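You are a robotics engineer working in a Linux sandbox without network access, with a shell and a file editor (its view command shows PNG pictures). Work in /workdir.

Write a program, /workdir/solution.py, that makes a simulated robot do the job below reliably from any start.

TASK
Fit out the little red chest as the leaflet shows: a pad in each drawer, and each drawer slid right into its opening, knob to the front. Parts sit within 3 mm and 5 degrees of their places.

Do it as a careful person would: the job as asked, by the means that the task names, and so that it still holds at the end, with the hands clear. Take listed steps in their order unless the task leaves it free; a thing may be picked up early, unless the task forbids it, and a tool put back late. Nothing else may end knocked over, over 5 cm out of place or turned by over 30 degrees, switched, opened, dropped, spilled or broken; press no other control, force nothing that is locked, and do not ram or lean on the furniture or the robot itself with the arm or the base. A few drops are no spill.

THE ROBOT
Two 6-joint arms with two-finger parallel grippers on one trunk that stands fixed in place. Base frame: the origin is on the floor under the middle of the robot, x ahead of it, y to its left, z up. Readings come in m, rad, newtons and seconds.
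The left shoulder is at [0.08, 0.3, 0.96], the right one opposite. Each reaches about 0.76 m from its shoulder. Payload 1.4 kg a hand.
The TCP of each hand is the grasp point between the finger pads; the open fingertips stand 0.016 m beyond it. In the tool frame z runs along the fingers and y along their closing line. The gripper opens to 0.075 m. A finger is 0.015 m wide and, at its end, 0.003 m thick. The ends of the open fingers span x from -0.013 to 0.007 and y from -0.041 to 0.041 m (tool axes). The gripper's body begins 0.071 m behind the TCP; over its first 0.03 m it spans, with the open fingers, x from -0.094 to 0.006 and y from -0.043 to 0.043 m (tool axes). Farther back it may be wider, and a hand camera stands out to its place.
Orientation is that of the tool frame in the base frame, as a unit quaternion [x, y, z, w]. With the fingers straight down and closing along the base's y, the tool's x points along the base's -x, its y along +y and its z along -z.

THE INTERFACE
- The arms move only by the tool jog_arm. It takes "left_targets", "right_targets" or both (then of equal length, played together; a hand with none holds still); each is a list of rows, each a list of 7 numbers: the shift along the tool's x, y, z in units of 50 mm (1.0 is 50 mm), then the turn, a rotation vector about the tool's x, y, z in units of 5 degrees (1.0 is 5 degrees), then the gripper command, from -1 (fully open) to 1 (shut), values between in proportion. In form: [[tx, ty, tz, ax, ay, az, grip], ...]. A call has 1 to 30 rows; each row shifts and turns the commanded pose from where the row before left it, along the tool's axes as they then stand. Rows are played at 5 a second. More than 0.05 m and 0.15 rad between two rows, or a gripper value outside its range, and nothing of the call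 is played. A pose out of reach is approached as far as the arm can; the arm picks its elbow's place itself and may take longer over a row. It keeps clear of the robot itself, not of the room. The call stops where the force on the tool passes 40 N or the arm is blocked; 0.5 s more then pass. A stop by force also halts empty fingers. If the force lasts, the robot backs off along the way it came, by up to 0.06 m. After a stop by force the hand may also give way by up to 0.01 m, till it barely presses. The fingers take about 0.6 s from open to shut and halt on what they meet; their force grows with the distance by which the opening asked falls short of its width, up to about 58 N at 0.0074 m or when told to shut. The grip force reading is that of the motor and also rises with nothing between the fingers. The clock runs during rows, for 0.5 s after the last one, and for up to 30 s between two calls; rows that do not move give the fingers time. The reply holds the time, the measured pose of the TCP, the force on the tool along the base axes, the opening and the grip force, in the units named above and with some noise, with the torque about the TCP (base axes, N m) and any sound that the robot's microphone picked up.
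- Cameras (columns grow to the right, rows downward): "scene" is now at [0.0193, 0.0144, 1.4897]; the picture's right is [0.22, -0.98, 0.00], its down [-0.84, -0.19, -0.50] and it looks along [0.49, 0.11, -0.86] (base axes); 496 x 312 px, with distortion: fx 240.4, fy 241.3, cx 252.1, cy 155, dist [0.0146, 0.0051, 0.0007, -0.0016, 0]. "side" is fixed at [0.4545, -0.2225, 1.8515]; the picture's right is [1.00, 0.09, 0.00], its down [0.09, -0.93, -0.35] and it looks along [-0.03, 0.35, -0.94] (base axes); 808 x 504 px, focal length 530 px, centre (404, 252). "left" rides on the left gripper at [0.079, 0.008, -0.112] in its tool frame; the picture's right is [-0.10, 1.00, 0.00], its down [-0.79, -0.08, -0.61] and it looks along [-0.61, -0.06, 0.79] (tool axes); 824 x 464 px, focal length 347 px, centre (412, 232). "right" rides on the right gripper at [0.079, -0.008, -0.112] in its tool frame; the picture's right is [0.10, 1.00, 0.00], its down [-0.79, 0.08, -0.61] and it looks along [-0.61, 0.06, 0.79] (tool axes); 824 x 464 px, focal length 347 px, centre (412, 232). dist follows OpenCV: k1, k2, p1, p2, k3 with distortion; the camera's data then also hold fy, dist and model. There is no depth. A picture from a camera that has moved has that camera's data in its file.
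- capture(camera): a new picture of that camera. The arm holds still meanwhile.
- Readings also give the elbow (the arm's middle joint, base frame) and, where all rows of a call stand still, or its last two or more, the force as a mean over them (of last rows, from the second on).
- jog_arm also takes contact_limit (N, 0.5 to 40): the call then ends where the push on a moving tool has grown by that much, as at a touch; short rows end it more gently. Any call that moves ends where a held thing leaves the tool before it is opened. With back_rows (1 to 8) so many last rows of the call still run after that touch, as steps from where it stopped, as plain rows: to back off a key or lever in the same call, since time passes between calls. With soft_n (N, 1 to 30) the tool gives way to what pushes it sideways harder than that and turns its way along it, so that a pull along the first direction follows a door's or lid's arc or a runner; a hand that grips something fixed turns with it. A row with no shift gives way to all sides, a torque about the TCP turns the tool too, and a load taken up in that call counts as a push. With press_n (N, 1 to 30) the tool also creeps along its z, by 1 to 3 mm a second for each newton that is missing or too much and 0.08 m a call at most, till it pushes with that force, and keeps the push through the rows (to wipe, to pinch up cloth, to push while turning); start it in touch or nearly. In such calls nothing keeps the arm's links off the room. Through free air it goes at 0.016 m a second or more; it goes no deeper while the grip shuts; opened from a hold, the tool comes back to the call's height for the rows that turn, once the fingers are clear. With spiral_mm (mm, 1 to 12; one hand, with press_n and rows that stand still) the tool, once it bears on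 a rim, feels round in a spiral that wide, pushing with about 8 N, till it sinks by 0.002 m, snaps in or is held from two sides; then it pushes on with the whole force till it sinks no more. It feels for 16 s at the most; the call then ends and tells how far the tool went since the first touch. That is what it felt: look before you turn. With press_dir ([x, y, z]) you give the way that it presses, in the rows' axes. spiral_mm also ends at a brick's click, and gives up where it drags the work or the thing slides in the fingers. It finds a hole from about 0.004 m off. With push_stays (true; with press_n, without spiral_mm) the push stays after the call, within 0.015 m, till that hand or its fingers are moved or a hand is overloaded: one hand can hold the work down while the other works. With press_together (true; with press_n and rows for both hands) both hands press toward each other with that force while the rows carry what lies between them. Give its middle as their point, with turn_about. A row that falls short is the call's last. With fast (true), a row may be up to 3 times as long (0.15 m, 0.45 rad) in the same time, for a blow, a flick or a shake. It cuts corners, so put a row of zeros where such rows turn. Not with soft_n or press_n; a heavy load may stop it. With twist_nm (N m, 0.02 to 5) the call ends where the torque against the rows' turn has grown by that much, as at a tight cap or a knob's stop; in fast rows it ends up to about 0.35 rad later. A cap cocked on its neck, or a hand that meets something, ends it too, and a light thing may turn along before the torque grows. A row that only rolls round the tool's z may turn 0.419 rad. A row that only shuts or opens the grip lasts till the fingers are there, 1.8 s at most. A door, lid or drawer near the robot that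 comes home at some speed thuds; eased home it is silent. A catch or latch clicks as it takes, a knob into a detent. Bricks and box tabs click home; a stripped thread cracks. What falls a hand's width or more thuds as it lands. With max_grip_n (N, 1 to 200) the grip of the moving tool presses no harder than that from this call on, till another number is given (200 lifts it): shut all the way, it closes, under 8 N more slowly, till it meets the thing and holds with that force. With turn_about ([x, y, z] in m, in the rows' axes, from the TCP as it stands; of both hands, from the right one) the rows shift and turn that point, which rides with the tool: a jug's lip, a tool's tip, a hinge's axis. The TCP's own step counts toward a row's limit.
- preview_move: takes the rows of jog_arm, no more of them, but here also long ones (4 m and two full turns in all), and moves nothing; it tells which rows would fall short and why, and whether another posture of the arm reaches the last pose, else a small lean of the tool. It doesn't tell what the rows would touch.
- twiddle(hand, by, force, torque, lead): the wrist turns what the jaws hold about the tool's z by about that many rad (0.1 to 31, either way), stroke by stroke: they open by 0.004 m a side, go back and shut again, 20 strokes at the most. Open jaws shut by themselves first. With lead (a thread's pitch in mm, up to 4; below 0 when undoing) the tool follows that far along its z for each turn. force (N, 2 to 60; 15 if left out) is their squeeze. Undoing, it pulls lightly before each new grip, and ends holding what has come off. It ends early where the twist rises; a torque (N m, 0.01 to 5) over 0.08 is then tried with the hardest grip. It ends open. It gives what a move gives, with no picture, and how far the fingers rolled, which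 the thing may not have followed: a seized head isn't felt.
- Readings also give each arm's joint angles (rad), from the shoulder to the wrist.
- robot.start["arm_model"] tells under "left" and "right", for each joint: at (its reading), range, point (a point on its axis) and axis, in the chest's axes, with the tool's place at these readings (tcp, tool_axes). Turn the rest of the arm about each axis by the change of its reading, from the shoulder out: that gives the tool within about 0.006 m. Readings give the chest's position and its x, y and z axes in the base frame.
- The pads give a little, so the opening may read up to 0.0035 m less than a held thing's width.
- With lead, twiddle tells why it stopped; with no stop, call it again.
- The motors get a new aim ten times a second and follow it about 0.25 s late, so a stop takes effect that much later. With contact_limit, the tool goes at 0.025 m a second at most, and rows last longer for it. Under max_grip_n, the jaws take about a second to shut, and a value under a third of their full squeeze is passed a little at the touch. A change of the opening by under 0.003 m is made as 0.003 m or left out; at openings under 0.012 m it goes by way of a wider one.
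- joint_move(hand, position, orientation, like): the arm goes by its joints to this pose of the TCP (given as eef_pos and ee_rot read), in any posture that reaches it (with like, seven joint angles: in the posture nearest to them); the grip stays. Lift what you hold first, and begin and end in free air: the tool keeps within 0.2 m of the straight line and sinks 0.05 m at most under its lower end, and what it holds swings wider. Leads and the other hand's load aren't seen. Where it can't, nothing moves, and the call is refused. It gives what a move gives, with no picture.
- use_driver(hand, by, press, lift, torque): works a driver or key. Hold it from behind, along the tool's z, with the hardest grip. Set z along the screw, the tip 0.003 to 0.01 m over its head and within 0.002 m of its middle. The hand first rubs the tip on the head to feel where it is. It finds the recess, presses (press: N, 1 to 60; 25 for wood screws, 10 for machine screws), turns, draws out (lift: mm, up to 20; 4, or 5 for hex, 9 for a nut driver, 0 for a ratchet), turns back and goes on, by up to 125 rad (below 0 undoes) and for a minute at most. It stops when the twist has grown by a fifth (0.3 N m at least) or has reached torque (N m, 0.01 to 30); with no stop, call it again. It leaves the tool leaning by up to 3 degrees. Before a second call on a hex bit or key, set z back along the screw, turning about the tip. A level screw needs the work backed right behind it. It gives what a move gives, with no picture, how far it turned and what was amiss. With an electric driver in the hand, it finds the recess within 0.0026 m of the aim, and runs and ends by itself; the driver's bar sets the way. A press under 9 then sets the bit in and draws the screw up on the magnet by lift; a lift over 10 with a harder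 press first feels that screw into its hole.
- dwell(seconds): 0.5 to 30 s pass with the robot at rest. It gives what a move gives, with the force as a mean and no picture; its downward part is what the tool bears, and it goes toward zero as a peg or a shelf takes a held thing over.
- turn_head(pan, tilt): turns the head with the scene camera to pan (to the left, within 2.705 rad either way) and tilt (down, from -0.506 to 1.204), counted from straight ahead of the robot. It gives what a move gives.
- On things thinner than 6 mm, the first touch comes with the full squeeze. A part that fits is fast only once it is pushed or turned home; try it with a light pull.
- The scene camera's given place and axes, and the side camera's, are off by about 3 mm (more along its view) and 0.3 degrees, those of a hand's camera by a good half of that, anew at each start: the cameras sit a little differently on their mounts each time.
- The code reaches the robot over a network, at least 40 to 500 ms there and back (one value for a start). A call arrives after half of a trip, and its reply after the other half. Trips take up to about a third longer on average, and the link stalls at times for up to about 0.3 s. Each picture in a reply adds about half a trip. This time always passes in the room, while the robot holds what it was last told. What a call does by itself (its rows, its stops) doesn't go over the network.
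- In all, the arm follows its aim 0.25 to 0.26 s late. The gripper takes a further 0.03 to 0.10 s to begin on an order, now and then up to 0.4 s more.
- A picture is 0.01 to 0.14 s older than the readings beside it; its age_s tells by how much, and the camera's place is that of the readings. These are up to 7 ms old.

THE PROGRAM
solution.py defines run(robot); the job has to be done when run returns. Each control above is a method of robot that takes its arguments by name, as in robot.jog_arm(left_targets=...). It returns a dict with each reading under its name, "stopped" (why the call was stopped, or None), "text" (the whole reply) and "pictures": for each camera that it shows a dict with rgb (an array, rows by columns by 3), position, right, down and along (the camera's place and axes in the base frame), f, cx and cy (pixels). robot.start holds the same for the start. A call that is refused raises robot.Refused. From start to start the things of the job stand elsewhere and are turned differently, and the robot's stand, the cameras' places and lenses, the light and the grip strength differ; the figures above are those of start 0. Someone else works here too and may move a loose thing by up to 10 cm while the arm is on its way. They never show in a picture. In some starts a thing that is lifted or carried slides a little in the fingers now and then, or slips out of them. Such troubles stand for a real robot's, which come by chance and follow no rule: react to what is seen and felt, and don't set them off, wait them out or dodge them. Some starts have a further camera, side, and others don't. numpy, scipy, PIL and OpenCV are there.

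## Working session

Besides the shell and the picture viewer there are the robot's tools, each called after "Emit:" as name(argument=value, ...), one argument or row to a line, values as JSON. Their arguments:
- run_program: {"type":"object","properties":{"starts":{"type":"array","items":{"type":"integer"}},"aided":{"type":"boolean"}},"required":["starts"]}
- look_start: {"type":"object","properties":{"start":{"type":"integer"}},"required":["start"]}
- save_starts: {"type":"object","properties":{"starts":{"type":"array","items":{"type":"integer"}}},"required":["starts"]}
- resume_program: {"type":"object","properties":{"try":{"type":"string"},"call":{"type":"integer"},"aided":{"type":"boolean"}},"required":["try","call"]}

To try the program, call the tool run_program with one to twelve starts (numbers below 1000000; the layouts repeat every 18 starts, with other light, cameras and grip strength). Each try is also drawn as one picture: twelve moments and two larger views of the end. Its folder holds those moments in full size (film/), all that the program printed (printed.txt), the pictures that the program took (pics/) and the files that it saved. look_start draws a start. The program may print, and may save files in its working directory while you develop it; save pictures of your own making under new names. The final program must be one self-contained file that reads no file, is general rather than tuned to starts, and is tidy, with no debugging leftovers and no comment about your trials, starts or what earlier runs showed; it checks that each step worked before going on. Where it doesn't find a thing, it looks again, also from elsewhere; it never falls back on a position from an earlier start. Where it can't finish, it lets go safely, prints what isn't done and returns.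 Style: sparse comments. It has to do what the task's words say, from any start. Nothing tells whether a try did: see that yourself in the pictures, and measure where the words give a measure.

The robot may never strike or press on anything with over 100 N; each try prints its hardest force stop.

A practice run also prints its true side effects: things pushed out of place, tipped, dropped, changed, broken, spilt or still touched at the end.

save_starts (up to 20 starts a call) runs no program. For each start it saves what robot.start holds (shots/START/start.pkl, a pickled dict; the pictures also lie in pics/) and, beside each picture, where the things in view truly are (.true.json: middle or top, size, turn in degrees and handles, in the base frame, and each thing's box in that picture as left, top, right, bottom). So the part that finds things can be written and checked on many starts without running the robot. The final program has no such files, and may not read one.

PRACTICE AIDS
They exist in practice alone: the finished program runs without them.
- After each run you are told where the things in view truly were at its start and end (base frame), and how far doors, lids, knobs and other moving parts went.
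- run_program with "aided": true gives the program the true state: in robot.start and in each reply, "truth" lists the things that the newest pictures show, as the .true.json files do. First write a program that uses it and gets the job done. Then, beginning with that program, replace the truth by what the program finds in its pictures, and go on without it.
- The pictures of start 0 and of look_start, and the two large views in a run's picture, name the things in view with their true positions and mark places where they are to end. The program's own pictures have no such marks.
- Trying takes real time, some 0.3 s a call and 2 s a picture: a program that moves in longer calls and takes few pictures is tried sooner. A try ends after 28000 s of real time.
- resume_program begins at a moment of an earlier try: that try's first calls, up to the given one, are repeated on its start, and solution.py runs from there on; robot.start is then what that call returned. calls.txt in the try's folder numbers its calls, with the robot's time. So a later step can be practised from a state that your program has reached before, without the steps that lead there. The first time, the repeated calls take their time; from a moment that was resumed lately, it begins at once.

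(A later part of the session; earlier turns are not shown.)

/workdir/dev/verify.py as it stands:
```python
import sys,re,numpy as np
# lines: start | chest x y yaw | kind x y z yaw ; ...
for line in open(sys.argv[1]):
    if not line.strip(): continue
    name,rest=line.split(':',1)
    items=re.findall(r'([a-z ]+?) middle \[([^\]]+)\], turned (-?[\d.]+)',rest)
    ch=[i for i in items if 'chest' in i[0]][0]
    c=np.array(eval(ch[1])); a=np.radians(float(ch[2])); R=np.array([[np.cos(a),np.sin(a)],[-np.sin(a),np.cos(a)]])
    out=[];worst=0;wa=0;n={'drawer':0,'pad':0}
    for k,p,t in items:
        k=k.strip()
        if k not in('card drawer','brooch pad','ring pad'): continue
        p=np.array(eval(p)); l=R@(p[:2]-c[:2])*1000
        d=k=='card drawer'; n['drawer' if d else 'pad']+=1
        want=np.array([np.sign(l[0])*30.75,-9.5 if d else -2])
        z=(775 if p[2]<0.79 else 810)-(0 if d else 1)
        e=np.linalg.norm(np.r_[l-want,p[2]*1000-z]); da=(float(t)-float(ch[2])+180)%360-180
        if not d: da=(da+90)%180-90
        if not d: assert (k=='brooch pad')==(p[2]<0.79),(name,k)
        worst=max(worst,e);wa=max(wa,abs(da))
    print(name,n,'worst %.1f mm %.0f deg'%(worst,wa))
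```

View /tmp/ends.png

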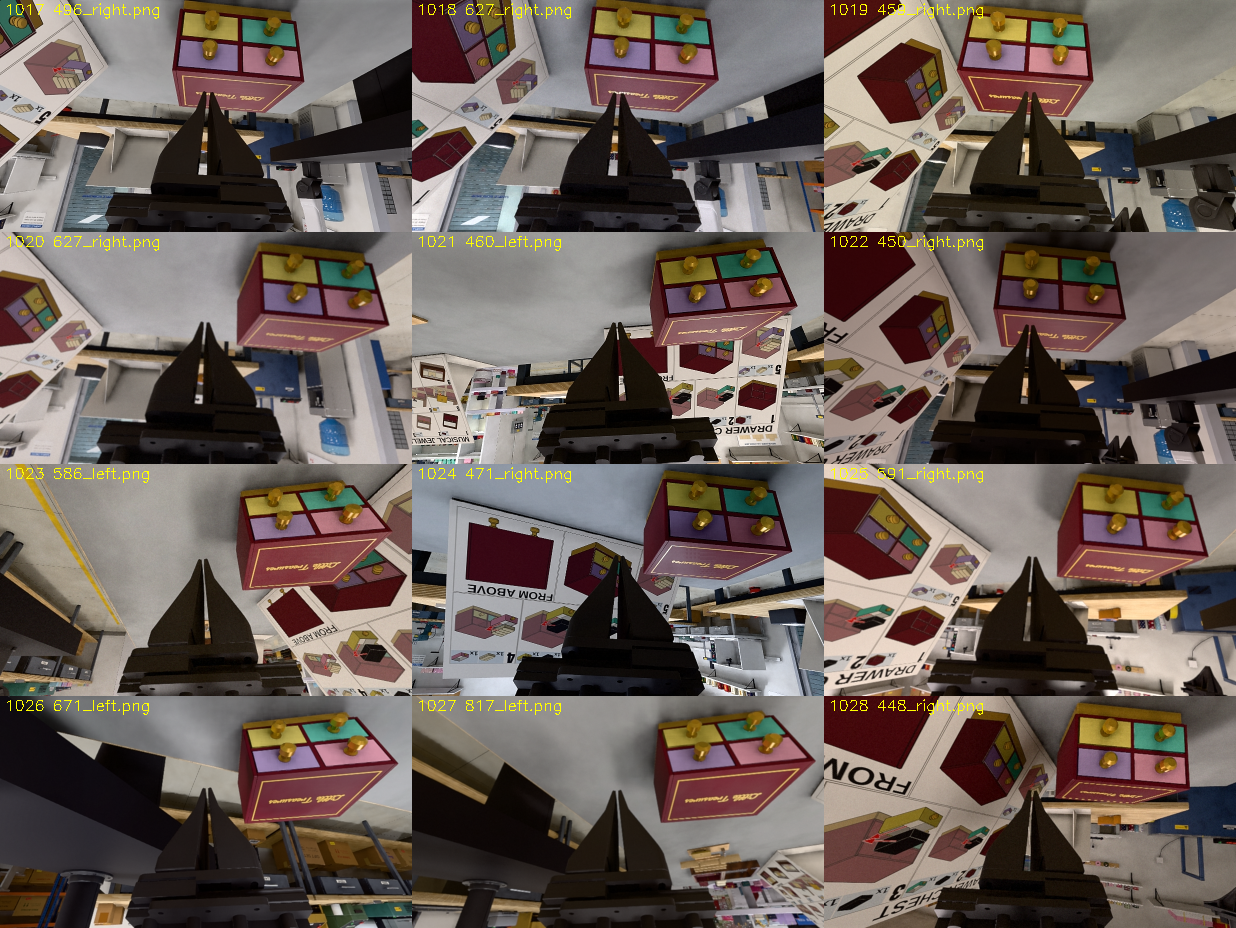

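Emit:
run_program(
  starts=[1029,1030,1031,1032,1033,1034],
  aided=false,
)

```text
start 1029: the program ran to its end; ended at 1749 s after 907 calls; force stops 0; side effects: none; picture: runs/042_start1029/film.png
truly, at the start (base frame, m): drawer chest case middle [0.41, 0.051, 0.785], turned 66.0 degrees; card drawer middle [0.24, -0.207, 0.755], turned -139.0 degrees; brooch pad middle [0.575, -0.03, 0.751], turned -165.0 degrees; card drawer middle [0.574, 0.116, 0.755], turned -119.0 degrees; brooch pad middle [0.38, -0.285, 0.751], turned -1.0 degrees; card drawer middle [0.309, -0.049, 0.755], turned -141.0 degrees; ring pad middle [0.721, 0.154, 0.751], turned 88.0 degrees; card drawer middle [0.599, 0.26, 0.755], turned -153.0 degrees; ring pad middle [0.436, -0.122, 0.751], turned -168.0 degrees; movement cover middle [0.166, -0.378, 0.756], turned -45.0 degrees; parts rest middle [0.184, -0.396, 0.747], turned -45.0 degrees; wing knob middle [0.216, -0.428, 0.759], turned -135.0 degrees; long divider middle [0.117, -0.456, 0.761], turned -45.0 degrees; leaflet middle [0.672, -0.27, 0.873], turned -124.0 degrees; short divider middle [0.085, -0.488, 0.761], turned -45.0 degrees
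truly, at the end (base frame, m): drawer chest case middle [0.466, 0.08, 0.785], turned 11.0 degrees; card drawer middle [0.438, 0.065, 0.775], turned 11.0 degrees; brooch pad middle [0.497, 0.084, 0.774], turned 11.0 degrees; card drawer middle [0.499, 0.076, 0.775], turned 11.0 degrees; brooch pad middle [0.436, 0.072, 0.774], turned 11.0 degrees; card drawer middle [0.438, 0.064, 0.81], turned 12.0 degrees; ring pad middle [0.497, 0.084, 0.809], turned -169.0 degrees; card drawer middle [0.499, 0.076, 0.81], turned 11.0 degrees; ring pad middle [0.436, 0.072, 0.809], turned 11.0 degrees; long divider middle [0.117, -0.456, 0.761], turned -45.0 degrees; short divider middle [0.085, -0.488, 0.761], turned -45.0 degrees; short divider middle [0.053, -0.52, 0.761], turned -45.0 degrees; divider rack middle [0.085, -0.488, 0.748], turned -135.0 degrees; wing knob middle [0.216, -0.428, 0.759], turned -135.0 degrees; movement cover middle [0.166, -0.378, 0.756], turned -45.0 degrees; parts rest middle [0.184, -0.396, 0.747], turned -45.0 degrees
Looking again: the yellow part has moved
Looking again: the left arm was stopped: it fell short
Looking again: out of the right arm's reach
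Each drawer has its pad and is home

start 1030: the program ran to its end; ended at 1347 s after 606 calls; force stops 0; side effects: none; picture: runs/042_start1030/film.png
truly, at the start (base frame, m): drawer chest case middle [0.456, 0.033, 0.785], turned 66.0 degrees; card drawer middle [0.207, -0.177, 0.755], turned 36.0 degrees; brooch pad middle [0.648, 0.056, 0.751], turned -155.0 degrees; card drawer middle [0.515, 0.17, 0.755], turned -143.0 degrees; brooch pad middle [0.373, -0.305, 0.751], turned -137.0 degrees; card drawer middle [0.315, -0.083, 0.755], turned -141.0 degrees; ring pad middle [0.725, 0.182, 0.751], turned -115.0 degrees; card drawer middle [0.606, 0.237, 0.755], turned 35.0 degrees; ring pad middle [0.395, -0.182, 0.751], turned -111.0 degrees; movement cover middle [0.166, -0.378, 0.756], turned -45.0 degrees; parts rest middle [0.184, -0.396, 0.747], turned -45.0 degrees; wing knob middle [0.216, -0.428, 0.759], turned -135.0 degrees; long divider middle [0.117, -0.456, 0.761], turned -45.0 degrees; short divider middle [0.085, -0.488, 0.761], turned -45.0 degrees
truly, at the end (base frame, m): drawer chest case middle [0.418, 0.035, 0.785], turned 17.0 degrees; card drawer middle [0.391, 0.017, 0.775], turned 17.0 degrees; brooch pad middle [0.448, 0.041, 0.774], turned -162.0 degrees; card drawer middle [0.45, 0.035, 0.775], turned 18.0 degrees; brooch pad middle [0.389, 0.025, 0.774], turned 17.0 degrees; card drawer middle [0.391, 0.017, 0.81], turned 17.0 degrees; ring pad middle [0.448, 0.042, 0.809], turned -163.0 degrees; card drawer middle [0.449, 0.035, 0.81], turned 17.0 degrees; ring pad middle [0.39, 0.024, 0.809], turned -163.0 degrees; long divider middle [0.117, -0.456, 0.761], turned -45.0 degrees; short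 divider middle [0.085, -0.488, 0.761], turned -45.0 degrees; short divider middle [0.053, -0.52, 0.761], turned -45.0 degrees; divider rack middle [0.085, -0.488, 0.748], turned -135.0 degrees; wing knob middle [0.216, -0.428, 0.759], turned -135.0 degrees; movement cover middle [0.166, -0.378, 0.756], turned -45.0 degrees; parts rest middle [0.184, -0.396, 0.747], turned -45.0 degrees
Looking again: the teal drawer's knob is at its other end
Looking again: the purple part has moved
Each drawer has its pad and is home

start 1031: the program ran to its end; ended at 1208 s after 582 calls; force stops 0; side effects: none; picture: runs/042_start1031/film.png
truly, at the start (base frame, m): drawer chest case middle [0.436, 0.078, 0.785], turned 71.0 degrees; card drawer middle [0.257, -0.256, 0.755], turned -39.0 degrees; brooch pad middle [0.629, -0.04, 0.751], turned -109.0 degrees; card drawer middle [0.586, 0.133, 0.755], turned -110.0 degrees; brooch pad middle [0.501, -0.309, 0.751], turned -133.0 degrees; card drawer middle [0.307, -0.105, 0.755], turned -169.0 degrees; ring pad middle [0.712, 0.014, 0.751], turned -154.0 degrees; card drawer middle [0.655, 0.213, 0.755], turned -152.0 degrees; ring pad middle [0.521, -0.146, 0.751], turned -79.0 degrees; movement cover middle [0.166, -0.378, 0.756], turned -45.0 degrees; parts rest middle [0.184, -0.396, 0.747], turned -45.0 degrees; wing knob middle [0.216, -0.428, 0.759], turned -135.0 degrees; long divider middle [0.117, -0.456, 0.761], turned -45.0 degrees
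truly, at the end (base frame, m): drawer chest case middle [0.404, 0.025, 0.785], turned 18.0 degrees; card drawer middle [0.377, 0.006, 0.775], turned 18.0 degrees; brooch pad middle [0.434, 0.033, 0.774], turned 19.0 degrees; card drawer middle [0.436, 0.025, 0.775], turned 19.0 degrees; brooch pad middle [0.375, 0.013, 0.774], turned 19.0 degrees; card drawer middle [0.378, 0.006, 0.81], turned 18.0 degrees; ring pad middle [0.433, 0.033, 0.809], turned 19.0 degrees; card drawer middle [0.436, 0.026, 0.81], turned 19.0 degrees; ring pad middle [0.376, 0.013, 0.809], turned -162.0 degrees; long divider middle [0.117, -0.456, 0.761], turned -45.0 degrees; short divider middle [0.085, -0.488, 0.761], turned -45.0 degrees; short divider middle [0.053, -0.52, 0.761], turned -45.0 degrees; divider rack middle [0.085, -0.488, 0.748], turned -135.0 degrees; wing knob middle [0.216, -0.428, 0.759], turned -135.0 degrees; movement cover middle [0.166, -0.378, 0.756], turned -45.0 degrees; parts rest middle [0.184, -0.396, 0.747], turned -45.0 degrees
Looking again: the pink drawer's pad isn't seated
Each drawer has its pad and is home

start 1032: the program ran to its end; ended at 1456 s after 671 calls; force stops 0; side effects: none; picture: runs/042_start1032/film.png
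truly, at the start (base frame, m): drawer chest case middle [0.536, 0.078, 0.785], turned 163.0 degrees; card drawer middle [0.405, -0.243, 0.755], turned 72.0 degrees; brooch pad middle [0.529, 0.193, 0.751], turned -77.0 degrees; card drawer middle [0.402, 0.191, 0.755], turned -86.0 degrees; brooch pad middle [0.558, -0.289, 0.751], turned -63.0 degrees; card drawer middle [0.448, -0.06, 0.755], turned -101.0 degrees; ring pad middle [0.688, 0.296, 0.751], turned -112.0 degrees; card drawer middle [0.35, 0.293, 0.755], turned -107.0 degrees; ring pad middle [0.572, -0.183, 0.751], turned -100.0 degrees; movement cover middle [0.485, -0.45, 0.756], turned 0.0 degrees
truly, at the end (base frame, m): drawer chest case middle [0.533, 0.046, 0.785], turned 178.0 degrees; card drawer middle [0.563, 0.054, 0.775], turned 178.0 degrees; brooch pad middle [0.503, 0.049, 0.774], turned 178.0 degrees; card drawer middle [0.503, 0.056, 0.775], turned 178.0 degrees; brooch pad middle [0.563, 0.047, 0.774], turned -1.0 degrees; card drawer middle [0.564, 0.054, 0.81], turned 178.0 degrees; ring pad middle [0.503, 0.049, 0.809], turned 178.0 degrees; card drawer middle [0.503, 0.056, 0.81], turned 178.0 degrees; ring pad middle [0.563, 0.047, 0.809], turned 178.0 degrees; movement cover middle [0.485, -0.45, 0.756], turned 0.0 degrees; long divider middle [0.505, -0.54, 0.761], turned 0.0 degrees; short divider middle [0.505, -0.585, 0.761], turned 0.0 degrees; parts rest middle [0.51, -0.45, 0.747], turned 0.0 degrees; divider rack middle [0.505, -0.585, 0.748], turned -90.0 degrees; short divider middle [0.505, -0.63, 0.761], turned 0.0 degrees
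Looking again: the teal drawer missed its opening
Each drawer has its pad and is home

start 1033: the program ran to its end; ended at 1117 s after 518 calls; force stops 0; side effects: none; picture: runs/042_start1033/film.png
truly, at the start (base frame, m): drawer chest case middle [0.507, -0.064, 0.785], turned 93.0 degrees; card drawer middle [0.372, -0.304, 0.755], turned -91.0 degrees; brooch pad middle [0.55, 0.188, 0.751], turned -90.0 degrees; card drawer middle [0.335, 0.074, 0.755], turned -62.0 degrees; brooch pad middle [0.685, -0.311, 0.751], turned -78.0 degrees; card drawer middle [0.354, -0.179, 0.755], turned -133.0 degrees; ring pad middle [0.617, 0.277, 0.751], turned -87.0 degrees; card drawer middle [0.337, 0.25, 0.755], turned -89.0 degrees; ring pad middle [0.516, -0.199, 0.751], turned 69.0 degrees; movement cover middle [0.485, -0.5, 0.756], turned 0.0 degrees; parts rest middle [0.51, -0.5, 0.747], turned 0.0 degrees; long divider middle [0.505, -0.59, 0.761], turned 0.0 degrees; short divider middle [0.505, -0.635, 0.761], turned 0.0 degrees; wing knob middle [0.555, -0.5, 0.759], turned -90.0 degrees; divider rack middle [0.505, -0.635, 0.748], turned -90.0 degrees; short divider middle [0.505, -0.68, 0.761], turned 0.0 degrees
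truly, at the end (base frame, m): drawer chest case middle [0.49, -0.058, 0.785], turned -176.0 degrees; card drawer middle [0.519, -0.046, 0.775], turned -176.0 degrees; brooch pad middle [0.458, -0.058, 0.774], turned -176.0 degrees; card drawer middle [0.458, -0.05, 0.775], turned -176.0 degrees; brooch pad middle [0.52, -0.054, 0.774], turned -176.0 degrees; card drawer middle [0.519, -0.046, 0.81], turned -176.0 degrees; ring pad middle [0.459, -0.059, 0.809], turned -176.0 degrees; card drawer middle [0.459, -0.051, 0.81], turned -176.0 degrees; ring pad middle [0.519, -0.054, 0.809], turned 4.0 degrees; movement cover middle [0.485, -0.5, 0.756], turned 0.0 degrees; long divider middle [0.505, -0.59, 0.761], turned 0.0 degrees; parts rest middle [0.51, -0.5, 0.747], turned 0.0 degrees; short divider middle [0.505, -0.635, 0.761], turned 0.0 degrees
Each drawer has its pad and is home

start 1034: the program ran to its end; ended at 1039 s after 519 calls; force stops 0; side effects: none; picture: runs/042_start1034/film.png
truly, at the start (base frame, m): drawer chest case middle [0.318, -0.173, 0.785], turned -4.0 degrees; card drawer middle [0.36, -0.399, 0.755], turned 64.0 degrees; brooch pad middle [0.451, 0.004, 0.751], turned -58.0 degrees; card drawer middle [0.3, -0.001, 0.755], turned -117.0 degrees; brooch pad middle [0.61, -0.415, 0.751], turned -63.0 degrees; card drawer middle [0.353, -0.294, 0.755], turned -90.0 degrees; ring pad middle [0.577, 0.116, 0.751], turned -74.0 degrees; card drawer middle [0.301, 0.127, 0.755], turned -96.0 degrees; ring pad middle [0.46, -0.186, 0.751], turned -131.0 degrees
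truly, at the end (base frame, m): drawer chest case middle [0.317, -0.161, 0.785], turned -10.0 degrees; card drawer middle [0.285, -0.165, 0.775], turned -10.0 degrees; brooch pad middle [0.346, -0.169, 0.774], turned 171.0 degrees; card drawer middle [0.345, -0.176, 0.775], turned -9.0 degrees; brooch pad middle [0.287, -0.158, 0.774], turned 170.0 degrees; card drawer middle [0.284, -0.165, 0.81], turned -10.0 degrees; ring pad middle [0.346, -0.169, 0.809], turned 170.0 degrees; card drawer middle [0.345, -0.175, 0.81], turned -10.0 degrees; ring pad middle [0.285, -0.157, 0.809], turned -10.0 degrees; movement cover middle [0.435, -0.6, 0.756], turned 0.0 degrees; parts rest middle [0.46, -0.6, 0.747], turned 0.0 degrees; long divider middle [0.455, -0.69, 0.761], turned 0.0 degrees; wing knob middle [0.505, -0.6, 0.759], turned -90.0 degrees; short divider middle [0.455, -0.735, 0.761], turned 0.0 degrees; divider rack middle [0.455, -0.735, 0.748], turned -90.0 degrees
Looking again: the pink drawer missed its opening
Each drawer has its pad and is home
```

```bash
cd /workdir; sed -n 620,1200p solution.py
```

```text
    """A step went otherwise than planned; the table has to be looked at anew."""


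class NoWay(Trouble):
    """Nothing was found, or no step; the next try is less choosy."""


def tool(yaw, lean, side=0.0):
    """Fingers down with the camera looking along yaw; lean points them that way, side to its left."""
    return rz(yaw) @ rx(side) @ ry(np.pi - lean)


def camera_pose(picture):
    u, _, v = np.linalg.svd(np.c_[picture["right"], picture["down"], picture["along"]])
    return pose(u @ v, picture["position"])


def finger_balls():
    balls = []
    for z in (15, 8, 1, -8, -18, -28, -39, -50):
        far = np.interp(z, (-67, -43, 1, 16), (-60, -54, -23, -9))
        thick = np.interp(z, (-50, -5, 16), (25, 9, 2))
        balls += [(2, 1, z, 1), (2, thick - 1, z, 1), (far + 1, 1, z, 1), (far / 2, 0.8 * thick - 1, z, 1)]
    return np.array(balls) / 1000


FINGER_BALLS = finger_balls()
HAND_BALLS = np.vstack([grid((-82, -57, -32, -7), (-31, 0, 31), (-78,), (13,)),
                        grid((-44.6,), (0,), (-120, -166), (38,)), grid((30, 55), (0,), (-124,), (14,)),
                        [(80, 0, -114, 22), (90, 0, -128, 22)]]) / 1000


def hand_balls(opening):
    finger = FINGER_BALLS + (0, opening / 2, 0, 0)
    return np.vstack([finger, finger * (1, -1, 1, 1), HAND_BALLS])


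def placed(T, balls):
    points = apply(T.astype(np.float32), balls[:, :3].astype(np.float32))
    return np.concatenate([points, np.broadcast_to(balls[:, 3:], points.shape[:-1] + (1,))], -1, dtype=np.float32)


class Arm:
    """An arm in the head camera's map. Its joint offsets are learnt from what its camera sees."""

    def __init__(self, robot, name):
        self.robot, self.name, self.side = robot, name, SIDE[name]
        self.base = np.array([0.06, 0.3 * self.side, 0.96])
        self.offset = np.zeros(9)
        self.doubt = np.diag(np.square([0.01, 0.018, 0.025, 0.045, 0.035, 0.055, 0.005, 0.005, 0.002]))
        self.read(robot.start)
        self.aim, self.heading, self.trim = self.q.copy(), np.zeros(6), np.zeros((2, 6))
        self.span, self.load, self.held, self.snags, self.lags = WIDEST, None, None, [], 0
        self.lens, self.grey = robot.start["pictures"][name], np.full(3, 140.0)
        self.mount = inv(self.pose) @ camera_pose(self.lens)

    def read(self, reply):
        self.q = np.delete(reply[self.name + "_joint angles"], 2)
        self.opening = reply[self.name + "_opening"]

    def chain(self, q, offset):
        """Poses of the elbow, the wrist and the tool."""
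        a, b, c, d, e, f = np.moveaxis(q + offset[:6], -1, 0)
        elbow = shift(*(self.base + offset[6:])) @ rz(-self.side * a) @ shift(0.02) @ ry(b) @ shift(z=UPPER) @ ry(c)
        wrist = elbow @ ry(-FORE_BEND) @ shift(z=FORE) @ ry(FORE_BEND + d)
        hand = wrist @ shift(z=WRIST) @ rx(self.side * (np.pi / 2 - e)) @ rz(-self.side * f)
        return elbow, wrist, hand @ shift(HAND_OFFSET, 0, HAND)

    def forward(self, q):
        return self.chain(q, self.offset)[2]

    @property
    def pose(self):
        return self.forward(self.q)

    def joints(self, T):
        """Joint readings for tool poses, and the slack left to the limits (below 0: out of reach)."""
        x, y, z = np.moveaxis((T @ (-HAND_OFFSET, 0, -HAND, 1))[..., :3] - self.base - self.offset[6:], -1, 0)
        yaw = np.arctan2(y, x)
        A = rz(-yaw) @ T
        pitch = np.arctan2(A[..., 0, 2], A[..., 2, 2]) % (2 * np.pi)
        side = -np.arcsin(np.clip(A[..., 1, 2], -1, 1))
        roll = np.arctan2(A[..., 1, 0], A[..., 1, 1])
        r, z = np.hypot(x, y) - 0.02 - WRIST * np.sin(pitch), z - WRIST * np.cos(pitch)
        bend = np.arccos(np.clip((r * r + z * z - UPPER ** 2 - FORE ** 2) / (2 * UPPER * FORE), -1, 1))
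        lift = np.arctan2(r, z) - np.arctan2(FORE * np.sin(bend), UPPER + FORE * np.cos(bend))
        q = np.stack([-self.side * yaw, lift, bend + FORE_BEND, pitch - lift - bend - FORE_BEND,
                      np.pi / 2 - self.side * side, -self.side * roll], -1) - self.offset[:6]
        return q, np.minimum((q - LOW) * (1, 1, 0.25, 1, 1, 1), HIGH - q).min(-1) - 0.02

    def nearest(self, T):
        return np.clip(self.joints(T)[0], LOW + (0.04, 0.04, 0.2, 0.04, 0.04, 0.04), HIGH - 0.04)

    def carried(self, T):
        """The load as items, with the tool at T."""
        return self.load.squeezed(self.opening).items(T @ self.held) if self.load else []

    def solids(self):
        """Convex solids that cover the arm, as another camera sees it."""
        elbow, wrist, _ = (T[:3, 3] for T in self.chain(self.q, self.offset))
        cube, balls = grid(*[(-1, 1)] * 3), placed(self.pose, hand_balls(self.opening))
        links = [np.vstack([a + 0.06 * cube, b + 0.06 * cube]) for a, b in ((self.base, elbow), (elbow, wrist))]
        links.append((balls[:, None, :3] + (balls[:, None, 3:] + 0.008) * cube).reshape(-1, 3))
        return links + [corners(*item, 0.008) for item in self.carried(self.pose)]

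    def balls(self, q, opening):
        """Balls (x, y, z, radius) that fill the hand and the forearm."""
        elbow, _, hand = self.chain(q, self.offset)
        forearm = grid([0], [0], (0.13, 0.19, FORE), [0.036])
        return np.concatenate([placed(hand, hand_balls(opening)), placed(elbow @ ry(-FORE_BEND), forearm)], -2)

    def friction(self, q, heading):
        """How far the command has to lead each joint to move it that way."""
        reach = UPPER * np.sin(q[1]) + FORE * np.sin(q[1] + q[2] - FORE_BEND)
        band = np.array([0.0035, 0.002 + 0.024 * max(reach, 0.2), 0.0065, 0.004, 0.0045, 0.004])
        return heading * band + np.where(heading > 0, *self.trim)

    def play(self, aims, moving=True):
        """Send the arm after these joint aims, one a row."""
        way, angle = gap(self.forward(self.aim), self.forward(aims[0]))
        aims = np.vstack([np.linspace(self.aim, aims[0], int(max(way / 0.04, angle / 0.13)) + 2)[1:], aims[1:]])
        poses = self.chain(np.vstack([self.aim, aims]), np.zeros(9))[2]
        rows = to_vector(inv(poses[:-1]) @ poses[1:]) / np.repeat((0.05, np.radians(5)), 3)
        rows = np.c_[rows, np.full(len(rows), 1 - 2 * self.span / WIDEST)]
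        for first in range(0, len(rows), 30):
            reply = self.robot.jog_arm(**{self.name + "_targets": rows[first:first + 30].tolist()},
                                       max_grip_n=GRIP_N)
            self.read(reply)
            self.aim = aims[first:first + 30][-1]
            if moving:
                self.lags = (self.lags + 1) * (gap(self.forward(self.aim), self.pose)[0] > 0.035)
            halted = reply["stopped"] or " short" in reply["text"]
            if halted or moving and self.lags > 1:
                self.aim = self.q.copy()
            if moving and (halted or self.lags):
                self.snags.append(self.pose)
                raise Trouble(f"the {self.name} arm was stopped: {reply['stopped'] or 'it fell short'}")

    def follow(self, corners, pace, free=True):
        """Move the joints through these corners, the tool going pace metres a row."""
        aims, aim, last = [], self.aim, self.q
        asked = np.zeros(6, bool)
        for corner in corners:
            samples = self.forward(np.linspace(last, corner, 9))
            way, angle = gap(samples[:-1], samples[1:])
            count = int(max(8 * way.max() / pace, 8 * angle.max() / min(0.1, 8 * pace),
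                            abs(corner - last).max() / min(0.08, 8 * pace))) + 1
            moving = abs(corner - last) > 0.0008
            self.heading = np.where(moving, np.sign(corner - last), self.heading)
            asked |= moving
            for q in np.linspace(last, corner, count + 1)[1:]:
                aim = np.where(asked, q + self.friction(q, self.heading), aim)
                aims.append(aim)
            last = corner
        self.play(np.array(aims + aims[-1:] * (pace > SLOW)))
        if free:
            J = to_vector(inv(self.pose) @ self.forward(self.q + 1e-4 * np.eye(6))) * np.repeat((1e4, 1e3), 3)
            miss = self.aim - self.q - self.friction(last, self.heading)
            miss = np.linalg.solve(J @ J.T + 0.1 ** 2 * np.eye(6), J @ J.T @ miss).clip(-0.008, 0.008) * asked
            self.trim = np.clip(self.trim + 0.55 * miss * [self.heading > 0, self.heading < 0], -0.02, 0.02)

    def line(self, poses, pace, free=True):
        """Move the tool straight from pose to pose."""
        path, last = [], self.pose
        for T in poses:
            way, angle = gap(last, T)
            step = to_vector(inv(last) @ T)
            count = int(max(way / max(2 * pace, 0.01), angle / 0.1)) + 1
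            path += [last @ from_vector(step * (i + 1) / count) for i in range(count)]
            last = T
        q, slack = self.joints(np.array(path))
        if slack.min() < -0.015:
            raise Trouble(f"out of the {self.name} arm's reach")
        self.follow(q, pace, free)

    def settle(self, T, within=0.001):
        for _ in range(4):
            way, angle = gap(self.pose, T)
            if way < within and angle < 8 * within:
                break
            self.line([T], SLOW)
            if gap(self.pose, T)[0] > 0.013:
                raise Trouble(f"the {self.name} hand has met something")

    def grip(self, span):
        self.span = span
        for _ in range(6):
            before = self.opening
            self.play(np.tile(self.aim, (2, 1)), moving=False)
            if abs(self.opening - span) < 0.001 or abs(self.opening - before) < 0.0005:
                break

    def empty(self):
        """Shut the fingers to feel whether the load has slipped out."""
        self.grip(0.0)
        if self.opening < SHUT:
            self.load.last, self.load = flat(self.pose @ self.held), None
        return self.load is None

    def park(self):
        """End a move to the parking place by its joints, which also sets the command anew."""
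        T = self.chain(PARK, np.zeros(9))[2]
        turn = Rotation.from_matrix(T[:3, :3]).as_quat().tolist()
        self.read(self.robot.joint_move(hand=self.name, position=T[:3, 3].tolist(), orientation=turn,
                                        like=np.insert(PARK, 2, 0.0).tolist()))
        self.aim = PARK.copy()

    def view(self, picture, T, opening, *solids):
        hand = [BODY] + [(FINGER + (0, opening / 2, 0)) * (1, s, 1) for s in (1, -1)]
        return View(picture, T @ self.mount, [*solids, *(apply(T, part) for part in hand)], T[:2, 3], self.grey)

    def look(self):
        for _ in range(3):
            picture = self.robot.capture(camera=self.name)["pictures"][self.name]
            if gap(camera_pose(picture), self.chain(self.q, np.zeros(9))[2] @ self.mount)[0] < 0.0015:
                break
            self.read(self.robot.dwell(seconds=0.5))
        beam = SHAPES["beam"].edge
        view = self.view(picture, self.pose, self.opening, beam[apply(inv(self.pose @ self.mount), beam)[:, 2] > 0.03])
        self.grey = view.grey
        return view

    @functools.lru_cache(maxsize=None)
    def window(self, opening):
        """A view in the tool's frame, and how far each pixel is clear of the fingers and the border."""
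        view = self.view(self.lens, pose(), opening)
        inner = cv2.distanceTransform(np.pad(view.open, 1).astype(np.uint8), cv2.DIST_L2, 3)[1:-1, 1:-1]
        return view, np.minimum(inner / 45, 1)

    def learn(self, seen, mapped, scatter):
        """Correct the joint offsets by a thing that stands on the table; returns its pose after that."""
        def place(offset):
            T = self.chain(self.q, offset)[2] @ relative
            return np.r_[T[:3, 3] - mapped[:3, 3], rotvec(T @ inv(mapped))]

        relative = inv(self.pose) @ seen
        miss = place(self.offset)
        H = np.stack([place(self.offset + 1e-4 * step) - miss for step in np.eye(9)], 1) / 1e-4
        noise = np.hypot((0.003, 0.003, 0.001, 0.006, 0.006, 0.03), 1.5 * scatter)
        self.doubt += np.diag([0.002 ** 2] * 6 + [0.0005 ** 2] * 3)
        for shifted in ([0, 1, 5], [2, 3, 4]):
            if miss @ np.linalg.solve(H @ self.doubt @ H.T + np.diag(noise ** 2), miss) > 5.5 ** 2:
                noise[shifted] = 1.0
        gain = self.doubt @ H.T @ np.linalg.inv(H @ self.doubt @ H.T + np.diag(noise ** 2))
        self.offset, self.doubt = self.offset - gain @ miss, self.doubt - gain @ H @ self.doubt
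        return self.pose @ relative


# ---------------------------------------------------------------- the table and what is on it

STEP = 0.01
GROUND = grid(np.arange(80) * STEP + 0.1, np.arange(160) * STEP - 0.8)
WITHIN_REACH = np.hypot(GROUND[:, 0] - 0.06, abs(GROUND[:, 1]) - 0.3) < 0.85


def home(cell):
    return shift(CELL_X * (-1, 1)[cell % 2], FRONT + 0.045, CELL_Z[cell // 2])


def corners(kind, T, margin=0.0):
    if kind == "leaflet":
        w, h = LEAFLET_SIZE
        board = apply(rx(np.pi / 2 - LEAFLET_LEAN), grid((-w / 2, w / 2), (0, h), [0.0]))
        return apply(T, np.vstack([board, grid((-w / 2, w / 2), [0.193], [0.0])]))
    return apply(T, grid(*zip(SHAPES[kind].lo.min(0) - margin, SHAPES[kind].hi.max(0) + margin)))


@functools.lru_cache(maxsize=None)
def outline(kind):
    """Small balls round a thing's sides."""
    (w, d), h = SHAPES[kind].half - 0.003, SHAPES[kind].height - 0.003
    heights = np.linspace(0.003, h, 4 if kind == "chest" else 2)
    balls = [grid((-w, w), np.linspace(-d, d, 7), heights, [0.003]),
             grid(np.linspace(-w, w, int(w / 0.007))[1:-1], (-d, d), heights, [0.003])]
    return np.vstack(balls + [[(0, -0.054, 0.015, 0.007)]] * (kind in DRAWERS))


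def box_distance(balls, T, half):
    """Least distance of each row of balls from a box."""
    top = T[2, 3] + abs(T[2, :3]) @ half
    low = (balls[..., 2] - balls[..., 3]).reshape(-1, balls.shape[-2]).min(0) < top + 0.04
    balls = balls[..., low, :]
    out = abs((balls[..., :3] - T[:3, 3].astype(np.float32)) @ T[:3, :3].astype(np.float32)) - np.float32(half)
    x, y, z = np.moveaxis(np.maximum(out, 0), -1, 0)
    return (np.sqrt(x * x + y * y + z * z) - balls[..., 3]).min(-1, initial=0.04)


class Thing:
    """A thing of the job, with what is inside it; T is None while it is held or its place is unknown."""

    def __init__(self, kind, last=None):
        self.kind, self.inside, self.T, self.last = kind, [], None, last
        self.sighted, self.tamped, self.poked = None, 0, 0

    def seated(self):
        return bool(self.inside) and np.allclose(self.inside[0][1], SEATED)

    def lose(self):
        self.last, self.T = self.T, None

    def squeezed(self, width):
        return Thing((self.kind, round(width, 4))) if self.kind in PADS else self

    def items(self, T=None):
        T = self.T if T is None else T
        return [(self.kind, T)] + [(kind, T @ place) for kind, place in self.inside]

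    def distance(self, balls):
        found = []
        for kind, T in self.items():
            shape = SHAPES[kind]
            if kind == self.kind or kind in DRAWERS:
                found.append(box_distance(balls, T @ shift(z=shape.height / 2), np.r_[shape.half, shape.height / 2]))
            if kind in DRAWERS:
                found.append(box_distance(balls, T @ shift(0, -0.0525, 0.015), np.array([0.006, 0.0075, 0.006])))
        return np.min(found, 0)


class World:
    """Where the leaflet, the chest and the loose parts are, and where the table top is bare."""

    def __init__(self):
        self.leaflet = self.ground = self.bare = None
        self.chest, self.drawers = Thing("chest"), [Thing(kind) for kind in DRAWERS]
        self.parts = self.drawers + [Thing(kind) for kind in PADS]
        self.out = []

    def set_in(self, cell, out):
        """Note that this cell's drawer is in the chest and stands out by so much."""
        self.out[cell:cell + 1] = [out]
        self.parts = [part for part in self.parts if part is not self.drawers[cell]]
        self.chest.inside = [item for i, out in enumerate(self.out)
                             for item in self.drawers[i].items(home(i) @ shift(y=-out))]

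    def take_out(self, T):
        """Note that the drawer set in last stands on the table after all."""
        drawer = self.drawers[len(self.out) - 1]
        drawer.T, self.out, self.parts = T, self.out[:-1], self.parts + [drawer]
        self.chest.inside = self.chest.inside[:2 * len(self.out)]

    def things(self, *but):
        return [thing for thing in [self.chest] + self.parts if thing.T is not None and thing not in but]

    def items(self, *but):
        return [item for thing in self.things(*but) for item in thing.items()]

    def spots(self, thing):
        """Where to look for a thing."""
        keep = WITHIN_REACH.copy()
        if self.leaflet is not None:
            local = apply(inv(self.leaflet), np.c_[GROUND, np.zeros(len(GROUND))])
            keep &= (local[:, 1] < -0.015) | (abs(local[:, 0]) > 0.225)
        if self.ground is not None:
            near = thing.last is not None and np.linalg.norm(GROUND - thing.last[:2, 3], axis=1) < 0.11
            keep &= (self.bare.ravel() > 0) | near
        return GROUND[keep]

    def map_ground(self, view):
        """Find how far each spot lies inside the bare table top; the job's things count as bare."""
        light, tint = tones(cv2.GaussianBlur(view.rgb, (0, 0), 0.7))
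        bare = (np.linalg.norm(tint, axis=2) < 0.035) & (light > -0.55) & (light < 0.4)
        bare = np.maximum(bare * view.open, 1 - view.beside([corners(*item, 0.008) for item in self.items()], 2))
        bare = view.sample(bare, view.project(np.c_[GROUND, np.full(len(GROUND), TABLE)])) > 0.7
        bare = bare.reshape(80, 160).astype(np.uint8)
        cells = np.round((np.vstack([corners(*item) for item in self.items()])[:, :2] - GROUND[0]) / STEP)
        known = cv2.fillConvexPoly(np.zeros_like(bare), cv2.convexHull(cells[:, ::-1].astype(np.int32)), 1)
        bare = cv2.morphologyEx(bare | known, cv2.MORPH_OPEN, np.ones((5, 5), np.uint8)) | known
        labels = cv2.connectedComponents(bare, connectivity=4)[1]
        bare = (labels == labels[known > 0][0]) & (cv2.distanceTransform(1 - known, cv2.DIST_L2, 5) * STEP < 0.14)
        self.ground = np.maximum(cv2.distanceTransform(bare.astype(np.uint8), cv2.DIST_L2, 5) * STEP, 0.03 * known)
        self.ground = self.ground.astype(np.float32)
        self.bare = cv2.dilate(np.float32(self.ground > 0), np.ones((7, 7), np.uint8))

    def claim(self, thing):
        """Leave the hand room to work round a thing that stands at the edge of the bare table top."""
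        self.bare[(np.linalg.norm(GROUND - thing.T[:2, 3], axis=1) < 0.09).reshape(self.bare.shape)] = 1

    def footing(self, kind, places):
        """How far inside the bare table top a thing would stand at these places."""
        cells = (corners(kind, places)[..., :2] - GROUND[0]) / STEP
        return View.sample(self.ground, cells[..., ::-1]).min(-1)

    def room(self, balls):
        """Distance of each row of balls from the robot's beam and shoulders, and from the leaflet."""
        x, y, z, r = np.moveaxis(balls, -1, 0)
        shoulder = np.sqrt((x - 0.06) ** 2 + (abs(y) - 0.3) ** 2 + (z - z.clip(0.88, 1.0)) ** 2) - r - 0.063
        found = np.minimum(box_distance(balls, shift(0.05, 0, 0.85), np.array([0.127, 0.43, 0.058])), shoulder.min(-1))
        if self.leaflet is not None:
            board = self.leaflet @ rx(np.pi / 2 - LEAFLET_LEAN) @ shift(0, LEAFLET_SIZE[1] / 2, -0.04)
            found = np.minimum(found, box_distance(balls, board, np.r_[np.divide(LEAFLET_SIZE, 2), 0.04] + 0.008))
        return found

    def headroom(self, balls):
        """Height of each row of balls over the table, or over what may lie beyond its bare part."""
        height = balls[..., 2] - balls[..., 3] - TABLE
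        if self.ground is not None:
            cells = (balls[..., :2] - GROUND[0]) / STEP
            height = height - 0.05 * (1 - View.sample(self.bare, cells[..., ::-1]))
        return height.min(-1)

    def overhang(self, kind, places):
        """Whether a part carried at these places is over another thing (1), close to that or not (0)."""
        w, d = SHAPES[kind].half
        balls = placed(places, grid((-w, w), (-d, 0, d), [0.0], [0.0]))
        balls[..., 2] = TABLE + 0.01
        return np.clip(1 - np.min([thing.distance(balls) for thing in self.things()], 0, initial=1) / 0.02, 0, 1)

    def clearance(self, balls, *but):
        return np.min([self.room(balls)] + [thing.distance(balls) for thing in self.things(*but)], 0)


# ---------------------------------------------------------------- the hand's paths round the things

SHUT = 0.002
PUSH_STEP = 0.04, 0.6
TIP = shift(0.003, 0, -0.016)


def grasp_pose(tips, end, lean, back):
    """The tool in a part's frame: fingers on its long sides, the camera facing that end of it."""
    sin, cos = np.sin(lean), np.cos(lean)
    at = shift(0, -end * (back + 0.010 * sin + 0.003 * cos), tips + 0.016 * cos + 0.003 * sin)
    return at @ tool(end * np.pi / 2, lean)


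def grasp_poses(tips, *styles):
    return np.array([grasp_pose(tips, end, *style) for end in (1, -1) for style in styles + ((-0.3, -0.02),)])


GRASPS = {**dict.fromkeys(DRAWERS, grasp_poses(0.007, (0.55, 0.03), (0.75, 0.03), (0.3, 0.03),
                                               (0.3, 0), (0.55, 0), (0, 0))),
          **dict.fromkeys(PADS, grasp_poses(0.0125, (0.3, 0), (0.55, 0), (0, 0),
                                            (0.72, 0), (0.3, 0.015), (0.55, 0.015)))}
GRASP_COSTS = np.tile(np.r_[0.03 * np.arange(6), 0.4], 2)
OPENING = {**dict.fromkeys(DRAWERS, 0.072), **dict.fromkeys(PADS, 0.066)}
SLIDING_GRASPS = 2


def descent(T):
    return np.stack([raised(T, 0.035), T], -3)


def filling(end):
    """A pad's poses in its drawer's frame: one end dips in and finds its wall, then the other follows."""
    inside, depth, pitch = np.array([(0.01, -0.018, 0.2), (0.01, 0.008, 0.2), (-0.005, 0.008, 0.2),
                                     (-0.007, 0.006, 0)]).T
    return shift(0, end * (0.042 - inside), 0.030 - depth) @ rx(-end * pitch) @ shift(y=-end * 0.0415)


FILLINGS = np.array([filling(end) @ rz(yaw) for end in (1, -1) for yaw in (0, np.pi)])


def tamping(place):
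    """The fingertips' way in a drawer's frame, from the raised part of a pad that lies there to its seat."""
    rise = place[2, :2] + place[:2, 3]
    spot = np.r_[rise / abs(rise).max() * (0.012, 0.026), 0.022]
    start, seat = apply(place, spot)[0], apply(SEATED, spot)[0]
    beyond = seat - np.r_[0.007 * rise / np.linalg.norm(rise), 0]
    return pose(p=np.array([start + 0.025 * UP, start - 0.003 * UP, np.r_[beyond[:2], start[2] - 0.008],
                            beyond - 0.006 * UP]))


def sliding(cell, side):
    """A drawer's poses in the chest's frame: a lower corner enters first and settles into the cell's."""
    wall, depth, floor, yaw, pitch = np.array([
        (0.005, -0.022, 0.006, 0.13, 0.12), (0.005, -0.008, 0.005, 0.13, 0.12), (0.005, 0.005, 0.005, 0.13, 0.12),
        (0.001, 0.005, -0.001, 0.13, 0.12), (-0.0015, 0.009, -0.001, 0.13, 0.1), (-0.001, 0.015, -0.001, 0.04, 0.05),
        (0.0007, 0.053, 0.0003, 0, 0)]).T
    corner = home(cell) @ shift(side * (CELL_HALF - wall), depth - 0.045, floor)
    return corner @ rz(side * yaw) @ rx(pitch) @ shift(-side * 0.028, -0.045)


SLIDINGS = np.array([[sliding(cell, side) for side in (1, -1)] for cell in range(4)])


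def poking(cell, out):
    """The tool's poses in the chest's frame as the edge of the shut fingers pushes a knob home."""
    fingers = tool(np.pi / 2, np.array([[0.6], [0.78]])) @ shift(0.016, 0, -0.0085)
    return home(cell) @ shift(0, np.array([-out - 0.014, 0.006]) - 0.060, 0.015) @ fingers


def pointing(yaw, lean, roll):
    """The tool with the tip of its shut fingers at the origin."""
    return tool(yaw, lean) @ rz(roll) @ TIP


def drawer_hands(floor):
    """Tool poses in a drawer's frame with the fingertips on its floor and the rest clear of its walls."""
    styles = grid(np.arange(12) * np.pi / 6, (0.15, 0.35, 0.5, 0.62, 0.9), np.arange(8) * np.pi / 4)
    hands = raised(pointing(*styles.T), floor + 0.003)
    balls = placed(hands, hand_balls(SHUT))
    height = balls[..., 2] - balls[..., 3]
    within = np.where(height[..., None] < 0.033, balls[..., :2], 0)
    low, high = within.min(1), within.max(1)
    play = ((0.042, 0.07) - (high - low)) / 2
    good = (play > 0).all(1) & (height.min(1) > floor)
    return np.concatenate([(shift(*(play * (0, end) - (low + high) / 2).T) @ hands)[good] for end in (0, 1, -1)])


def pinch_hands():
    """Tool poses in a pad's frame that take it by one end, straight or a little askance."""
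    hands = []
    for end, lean, yaw, tilt in grid((1, -1), (0.9, 0.7, 0.4, 0, -0.5), (0, 0.25, -0.25), (0, 0.2, -0.2)):
        tips = shift(0, -end * (0.031 - 0.02 * abs(yaw)), 0.009 + 0.012 * abs(tilt))
        hands.append(tips @ rz(end * np.pi / 2 + yaw) @ tool(0, lean) @ rx(tilt) @ shift(-0.003, 0, -0.016))
    return np.array(hands)


def push_hands(height, top):
    """Tool poses that touch the plane x = 0, up to the height top, with the fingertips alone."""
    low_part = top < 0.03
    styles = grid((0, 0.6, -0.6, 1.15, -1.15) + (1.5, -1.5) * low_part, (0.3, 0.55, 0.85) + (1.15,) * low_part,
                  np.arange(8) * np.pi / 4)
    hands = raised(pointing(*styles.T), height)
    x, y, z, r = np.moveaxis(placed(hands, hand_balls(SHUT)), -1, 0)
    tip = (z < height + 0.014) & (abs(y) < 0.012)
    low, flank, high = (np.where(part, x + r, -1).max(1) for part in (
        tip, ~tip & (z < height + 0.014), (z > height + 0.034) & (z - r < top + 0.012)))
    return (shift(-low) @ hands)[(flank <= low) & (high < low - 0.005) & ((z - r).min(1) > 0.6 * height)]


def hook_hands():
    """Tool poses that reach over the chest and touch the top edge of the plane x = 0 from beyond it."""
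    turns = pointing(*grid(np.pi + np.array((0, 0.4, -0.4, 0.8, -0.8)), (0.55, 0.68), [0]).T)
    return shift(-0.021 * turns[:, 0, 2] / turns[:, 2, 2] - 0.005 * abs(turns[:, 0, 1]), 0, 0.07) @ turns


def strokes(kind):
    """Spots to push at, in the middle and at both ends of each face, and how the thing then moves (vx, vy, turn)."""
    half, frames, twists = SHAPES[kind].half, [], []
    for face, end in itertools.product(range(4), (0, 1, -1)):
        yaw, (depth, width) = face * np.pi / 2, np.roll(half, face)
        aside = end * (width - 0.011)
        turn = -aside / np.sum((0.75 * half + 0.006) ** 2)
        frames.append(rz(yaw) @ shift(-depth, aside))
        twists.append(np.r_[rz(yaw)[:2, 0], turn] / np.hypot(1 / PUSH_STEP[0], turn / PUSH_STEP[1]))
    return np.array(frames), np.array(twists)


def pushed(twist, share):
    vx, vy, turn = np.moveaxis(twist * np.asarray(share)[..., None], -1, 0)
    return rz(turn / 2) @ shift(vx * np.sinc(turn / 2 / np.pi), vy * np.sinc(turn / 2 / np.pi)) @ rz(turn / 2)


def chest_pushes():
    """Tool poses and costs by stroke and style. The open front is pushed at its plinth; hooks take a face's middle."""
    hands = np.concatenate([push_hands(0.026, 0.091), hook_hands()])
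    hooked, (face, end) = hands[:, 2, 3] > 0.06, grid(range(4), range(3)).T[..., None]
    plinth = (face == 1) & ~hooked
    return raised(hands, -0.014 * plinth), hooked, np.where(hooked, np.where(end, np.inf, 0.2), 0.5 * plinth)


PUSH_HANDS, HOOKED, PUSH_COSTS = chest_pushes()
PUSH_FRAMES, PUSH_TWISTS = strokes("chest")
TOPPLE_HANDS = push_hands(0.04, 0.056)


def toppling(kind, T):
    """For a part on its side: the fingertips' way against its upper edge, and where it then comes to lie."""
    shape = SHAPES[kind]
    frame = on_table(*apply(T, (0, 0, shape.height))[0, :2], np.arctan2(-T[1, 2], -T[0, 2]))
    way = frame @ shift(np.array([-0.014, -0.014, 0.035]), 0, np.array([0.035, 0, 0]))
    return way, facing(frame @ shift(shape.height + shape.half[0]), T)


@functools.lru_cache(maxsize=None)
def gestures(kind, filled):
    """Ways to move a part over the table, in its frame: tool poses, opening, the hand's shifts, the part's moves.

    A drawer is drawn by its floor, and not sideways, which would tip it; a pad is pinched at one end, or nudged.
    """
    angle, length = grid(np.arange(16) * np.pi / 8, (0.03, 0.05, 0.075, 0.1, 0.13, 0.16, 0.2)).T
    angle, length = (a[(abs(np.cos(angle)) < 0.75) | (kind in PADS)] for a in (angle, length))
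    ways = np.c_[np.cos(angle), np.sin(angle), 0 * angle]
    slack = 1 / (abs(ways[:, :2]) / (0.008, 0.014)).max(1) if kind in DRAWERS and not filled else 0.0
    draws = np.linspace(0, ways.T * (length + slack + 0.006), 3).transpose(2, 0, 1), pose(p=ways * length[:, None])
    if kind in DRAWERS:
        return [(drawer_hands(0.025 if filled else 0.005), SHUT, *draws)]
    found = [(pinch_hands(), WIDEST, *draws)]
    for frame, twist in zip(*strokes(kind)):
        moves = pushed(twist, np.outer((0.7, 1.4), (0, 0.5, 1)))
```

```bash
cd /workdir; cat > /tmp/ends042.txt <<'E'
1029: drawer chest case middle [0.466, 0.08, 0.785], turned 11.0 degrees; card drawer middle [0.438, 0.065, 0.775], turned 11.0 degrees; brooch pad middle [0.497, 0.084, 0.774], turned 11.0 degrees; card drawer middle [0.499, 0.076, 0.775], turned 11.0 degrees; brooch pad middle [0.436, 0.072, 0.774], turned 11.0 degrees; card drawer middle [0.438, 0.064, 0.81], turned 12.0 degrees; ring pad middle [0.497, 0.084, 0.809], turned -169.0 degrees; card drawer middle [0.499, 0.076, 0.81], turned 11.0 degrees; ring pad middle [0.436, 0.072, 0.809], turned 11.0 degrees
1030: drawer chest case middle [0.418, 0.035, 0.785], turned 17.0 degrees; card drawer middle [0.391, 0.017, 0.775], turned 17.0 degrees; brooch pad middle [0.448, 0.041, 0.774], turned -162.0 degrees; card drawer middle [0.45, 0.035, 0.775], turned 18.0 degrees; brooch pad middle [0.389, 0.025, 0.774], turned 17.0 degrees; card drawer middle [0.391, 0.017, 0.81], turned 17.0 degrees; ring pad middle [0.448, 0.042, 0.809], turned -163.0 degrees; card drawer middle [0.449, 0.035, 0.81], turned 17.0 degrees; ring pad middle [0.39, 0.024, 0.809], turned -163.0 degrees
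1031: drawer chest case middle [0.404, 0.025, 0.785], turned 18.0 degrees; card drawer middle [0.377, 0.006, 0.775], turned 18.0 degrees; brooch pad middle [0.434, 0.033, 0.774], turned 19.0 degrees; card drawer middle [0.436, 0.025, 0.775], turned 19.0 degrees; brooch pad middle [0.375, 0.013, 0.774], turned 19.0 degrees; card drawer middle [0.378, 0.006, 0.81], turned 18.0 degrees; ring pad middle [0.433, 0.033, 0.809], turned 19.0 degrees; card drawer middle [0.436, 0.026, 0.81], turned 19.0 degrees; ring pad middle [0.376, 0.013, 0.809], turned -162.0 degrees
1032: drawer chest case middle [0.533, 0.046, 0.785], turned 178.0 degrees; card drawer middle [0.563, 0.054, 0.775], turned 178.0 degrees; brooch pad middle [0.503, 0.049, 0.774], turned 178.0 degrees; card drawer middle [0.503, 0.056, 0.775], turned 178.0 degrees; brooch pad middle [0.563, 0.047, 0.774], turned -1.0 degrees; card drawer middle [0.564, 0.054, 0.81], turned 178.0 degrees; ring pad middle [0.503, 0.049, 0.809], turned 178.0 degrees; card drawer middle [0.503, 0.056, 0.81], turned 178.0 degrees; ring pad middle [0.563, 0.047, 0.809], turned 178.0 degrees
1033: drawer chest case middle [0.49, -0.058, 0.785], turned -176.0 degrees; card drawer middle [0.519, -0.046, 0.775], turned -176.0 degrees; brooch pad middle [0.458, -0.058, 0.774], turned -176.0 degrees; card drawer middle [0.458, -0.05, 0.775], turned -176.0 degrees; brooch pad middle [0.52, -0.054, 0.774], turned -176.0 degrees; card drawer middle [0.519, -0.046, 0.81], turned -176.0 degrees; ring pad middle [0.459, -0.059, 0.809], turned -176.0 degrees; card drawer middle [0.459, -0.051, 0.81], turned -176.0 degrees; ring pad middle [0.519, -0.054, 0.809], turned 4.0 degrees
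1034: drawer chest case middle [0.317, -0.161, 0.785], turned -10.0 degrees; card drawer middle [0.285, -0.165, 0.775], turned -10.0 degrees; brooch pad middle [0.346, -0.169, 0.774], turned 171.0 degrees; card drawer middle [0.345, -0.176, 0.775], turned -9.0 degrees; brooch pad middle [0.287, -0.158, 0.774], turned 170.0 degrees; card drawer middle [0.284, -0.165, 0.81], turned -10.0 degrees; ring pad middle [0.346, -0.169, 0.809], turned 170.0 degrees; card drawer middle [0.345, -0.175, 0.81], turned -10.0 degrees; ring pad middle [0.285, -0.157, 0.809], turned -10.0 degrees
E
python dev/verify.py /tmp/ends042.txt
python - <<'P'
import glob,cv2,numpy as np
tiles=[]
for s in range(1029,1035):
    f=sorted([p for p in glob.glob(f'/workdir/runs/042_start{s}/pics/*.png') if 'left' in p or 'right' in p],key=lambda p:int(p.split('/')[-1].split('_')[0]))[-1]
    im=cv2.imread(f)
    im=cv2.resize(im,(412,232),interpolation=cv2.INTER_AREA)
    cv2.putText(im,f'{s} '+f.split('/')[-1],(4,14),0,0.5,(0,255,255),1)
    tiles.append(im)
cv2.imwrite('/tmp/ends.png',np.vstack([np.hstack(tiles[i:i+3]) for i in range(0,6,3)]))
P
cat runs/04[12]_*/printed.txt | sort | uniq -c | sort -rn; head -5 runs/041_start1023/calls.txt | cut -c1-300; grep -il "thud" runs/04[12]_*/calls.txt
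```

```text
1029 {'drawer': 4, 'pad': 4} worst 1.1 mm 1 deg
1030 {'drawer': 4, 'pad': 4} worst 1.2 mm 1 deg
1031 {'drawer': 4, 'pad': 4} worst 1.0 mm 1 deg
1032 {'drawer': 4, 'pad': 4} worst 1.1 mm 1 deg
1033 {'drawer': 4, 'pad': 4} worst 1.5 mm 0 deg
1034 {'drawer': 4, 'pad': 4} worst 1.5 mm 1 deg
     18 Each drawer has its pad and is home
      3 Looking again: the teal drawer's knob is at its other end
      3 Looking again: the pink drawer missed its opening
      2 Looking again: the purple drawer's knob is at its other end
      1 Looking again: the yellow part has moved
      1 Looking again: the teal drawer missed its opening
      1 Looking again: the purple part has moved
      1 Looking again: the purple drawer's pad isn't seated
      1 Looking again: the pink part isn't held as it should be
      1 Looking again: the pink drawer's pad isn't seated
      1 Looking again: the left arm was stopped: stopped in row 1 (left hand): the held thing left the tool; the commanded pose is now the measured one
      1 Looking again: the left arm was stopped: it fell short
      1 Looking again: out of the right arm's reach
1 5.9 s jog_arm
2 6.8 s joint_move
3 10.9 s jog_arm
4 11.9 s joint_move
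5 13.3 s turn_head
```

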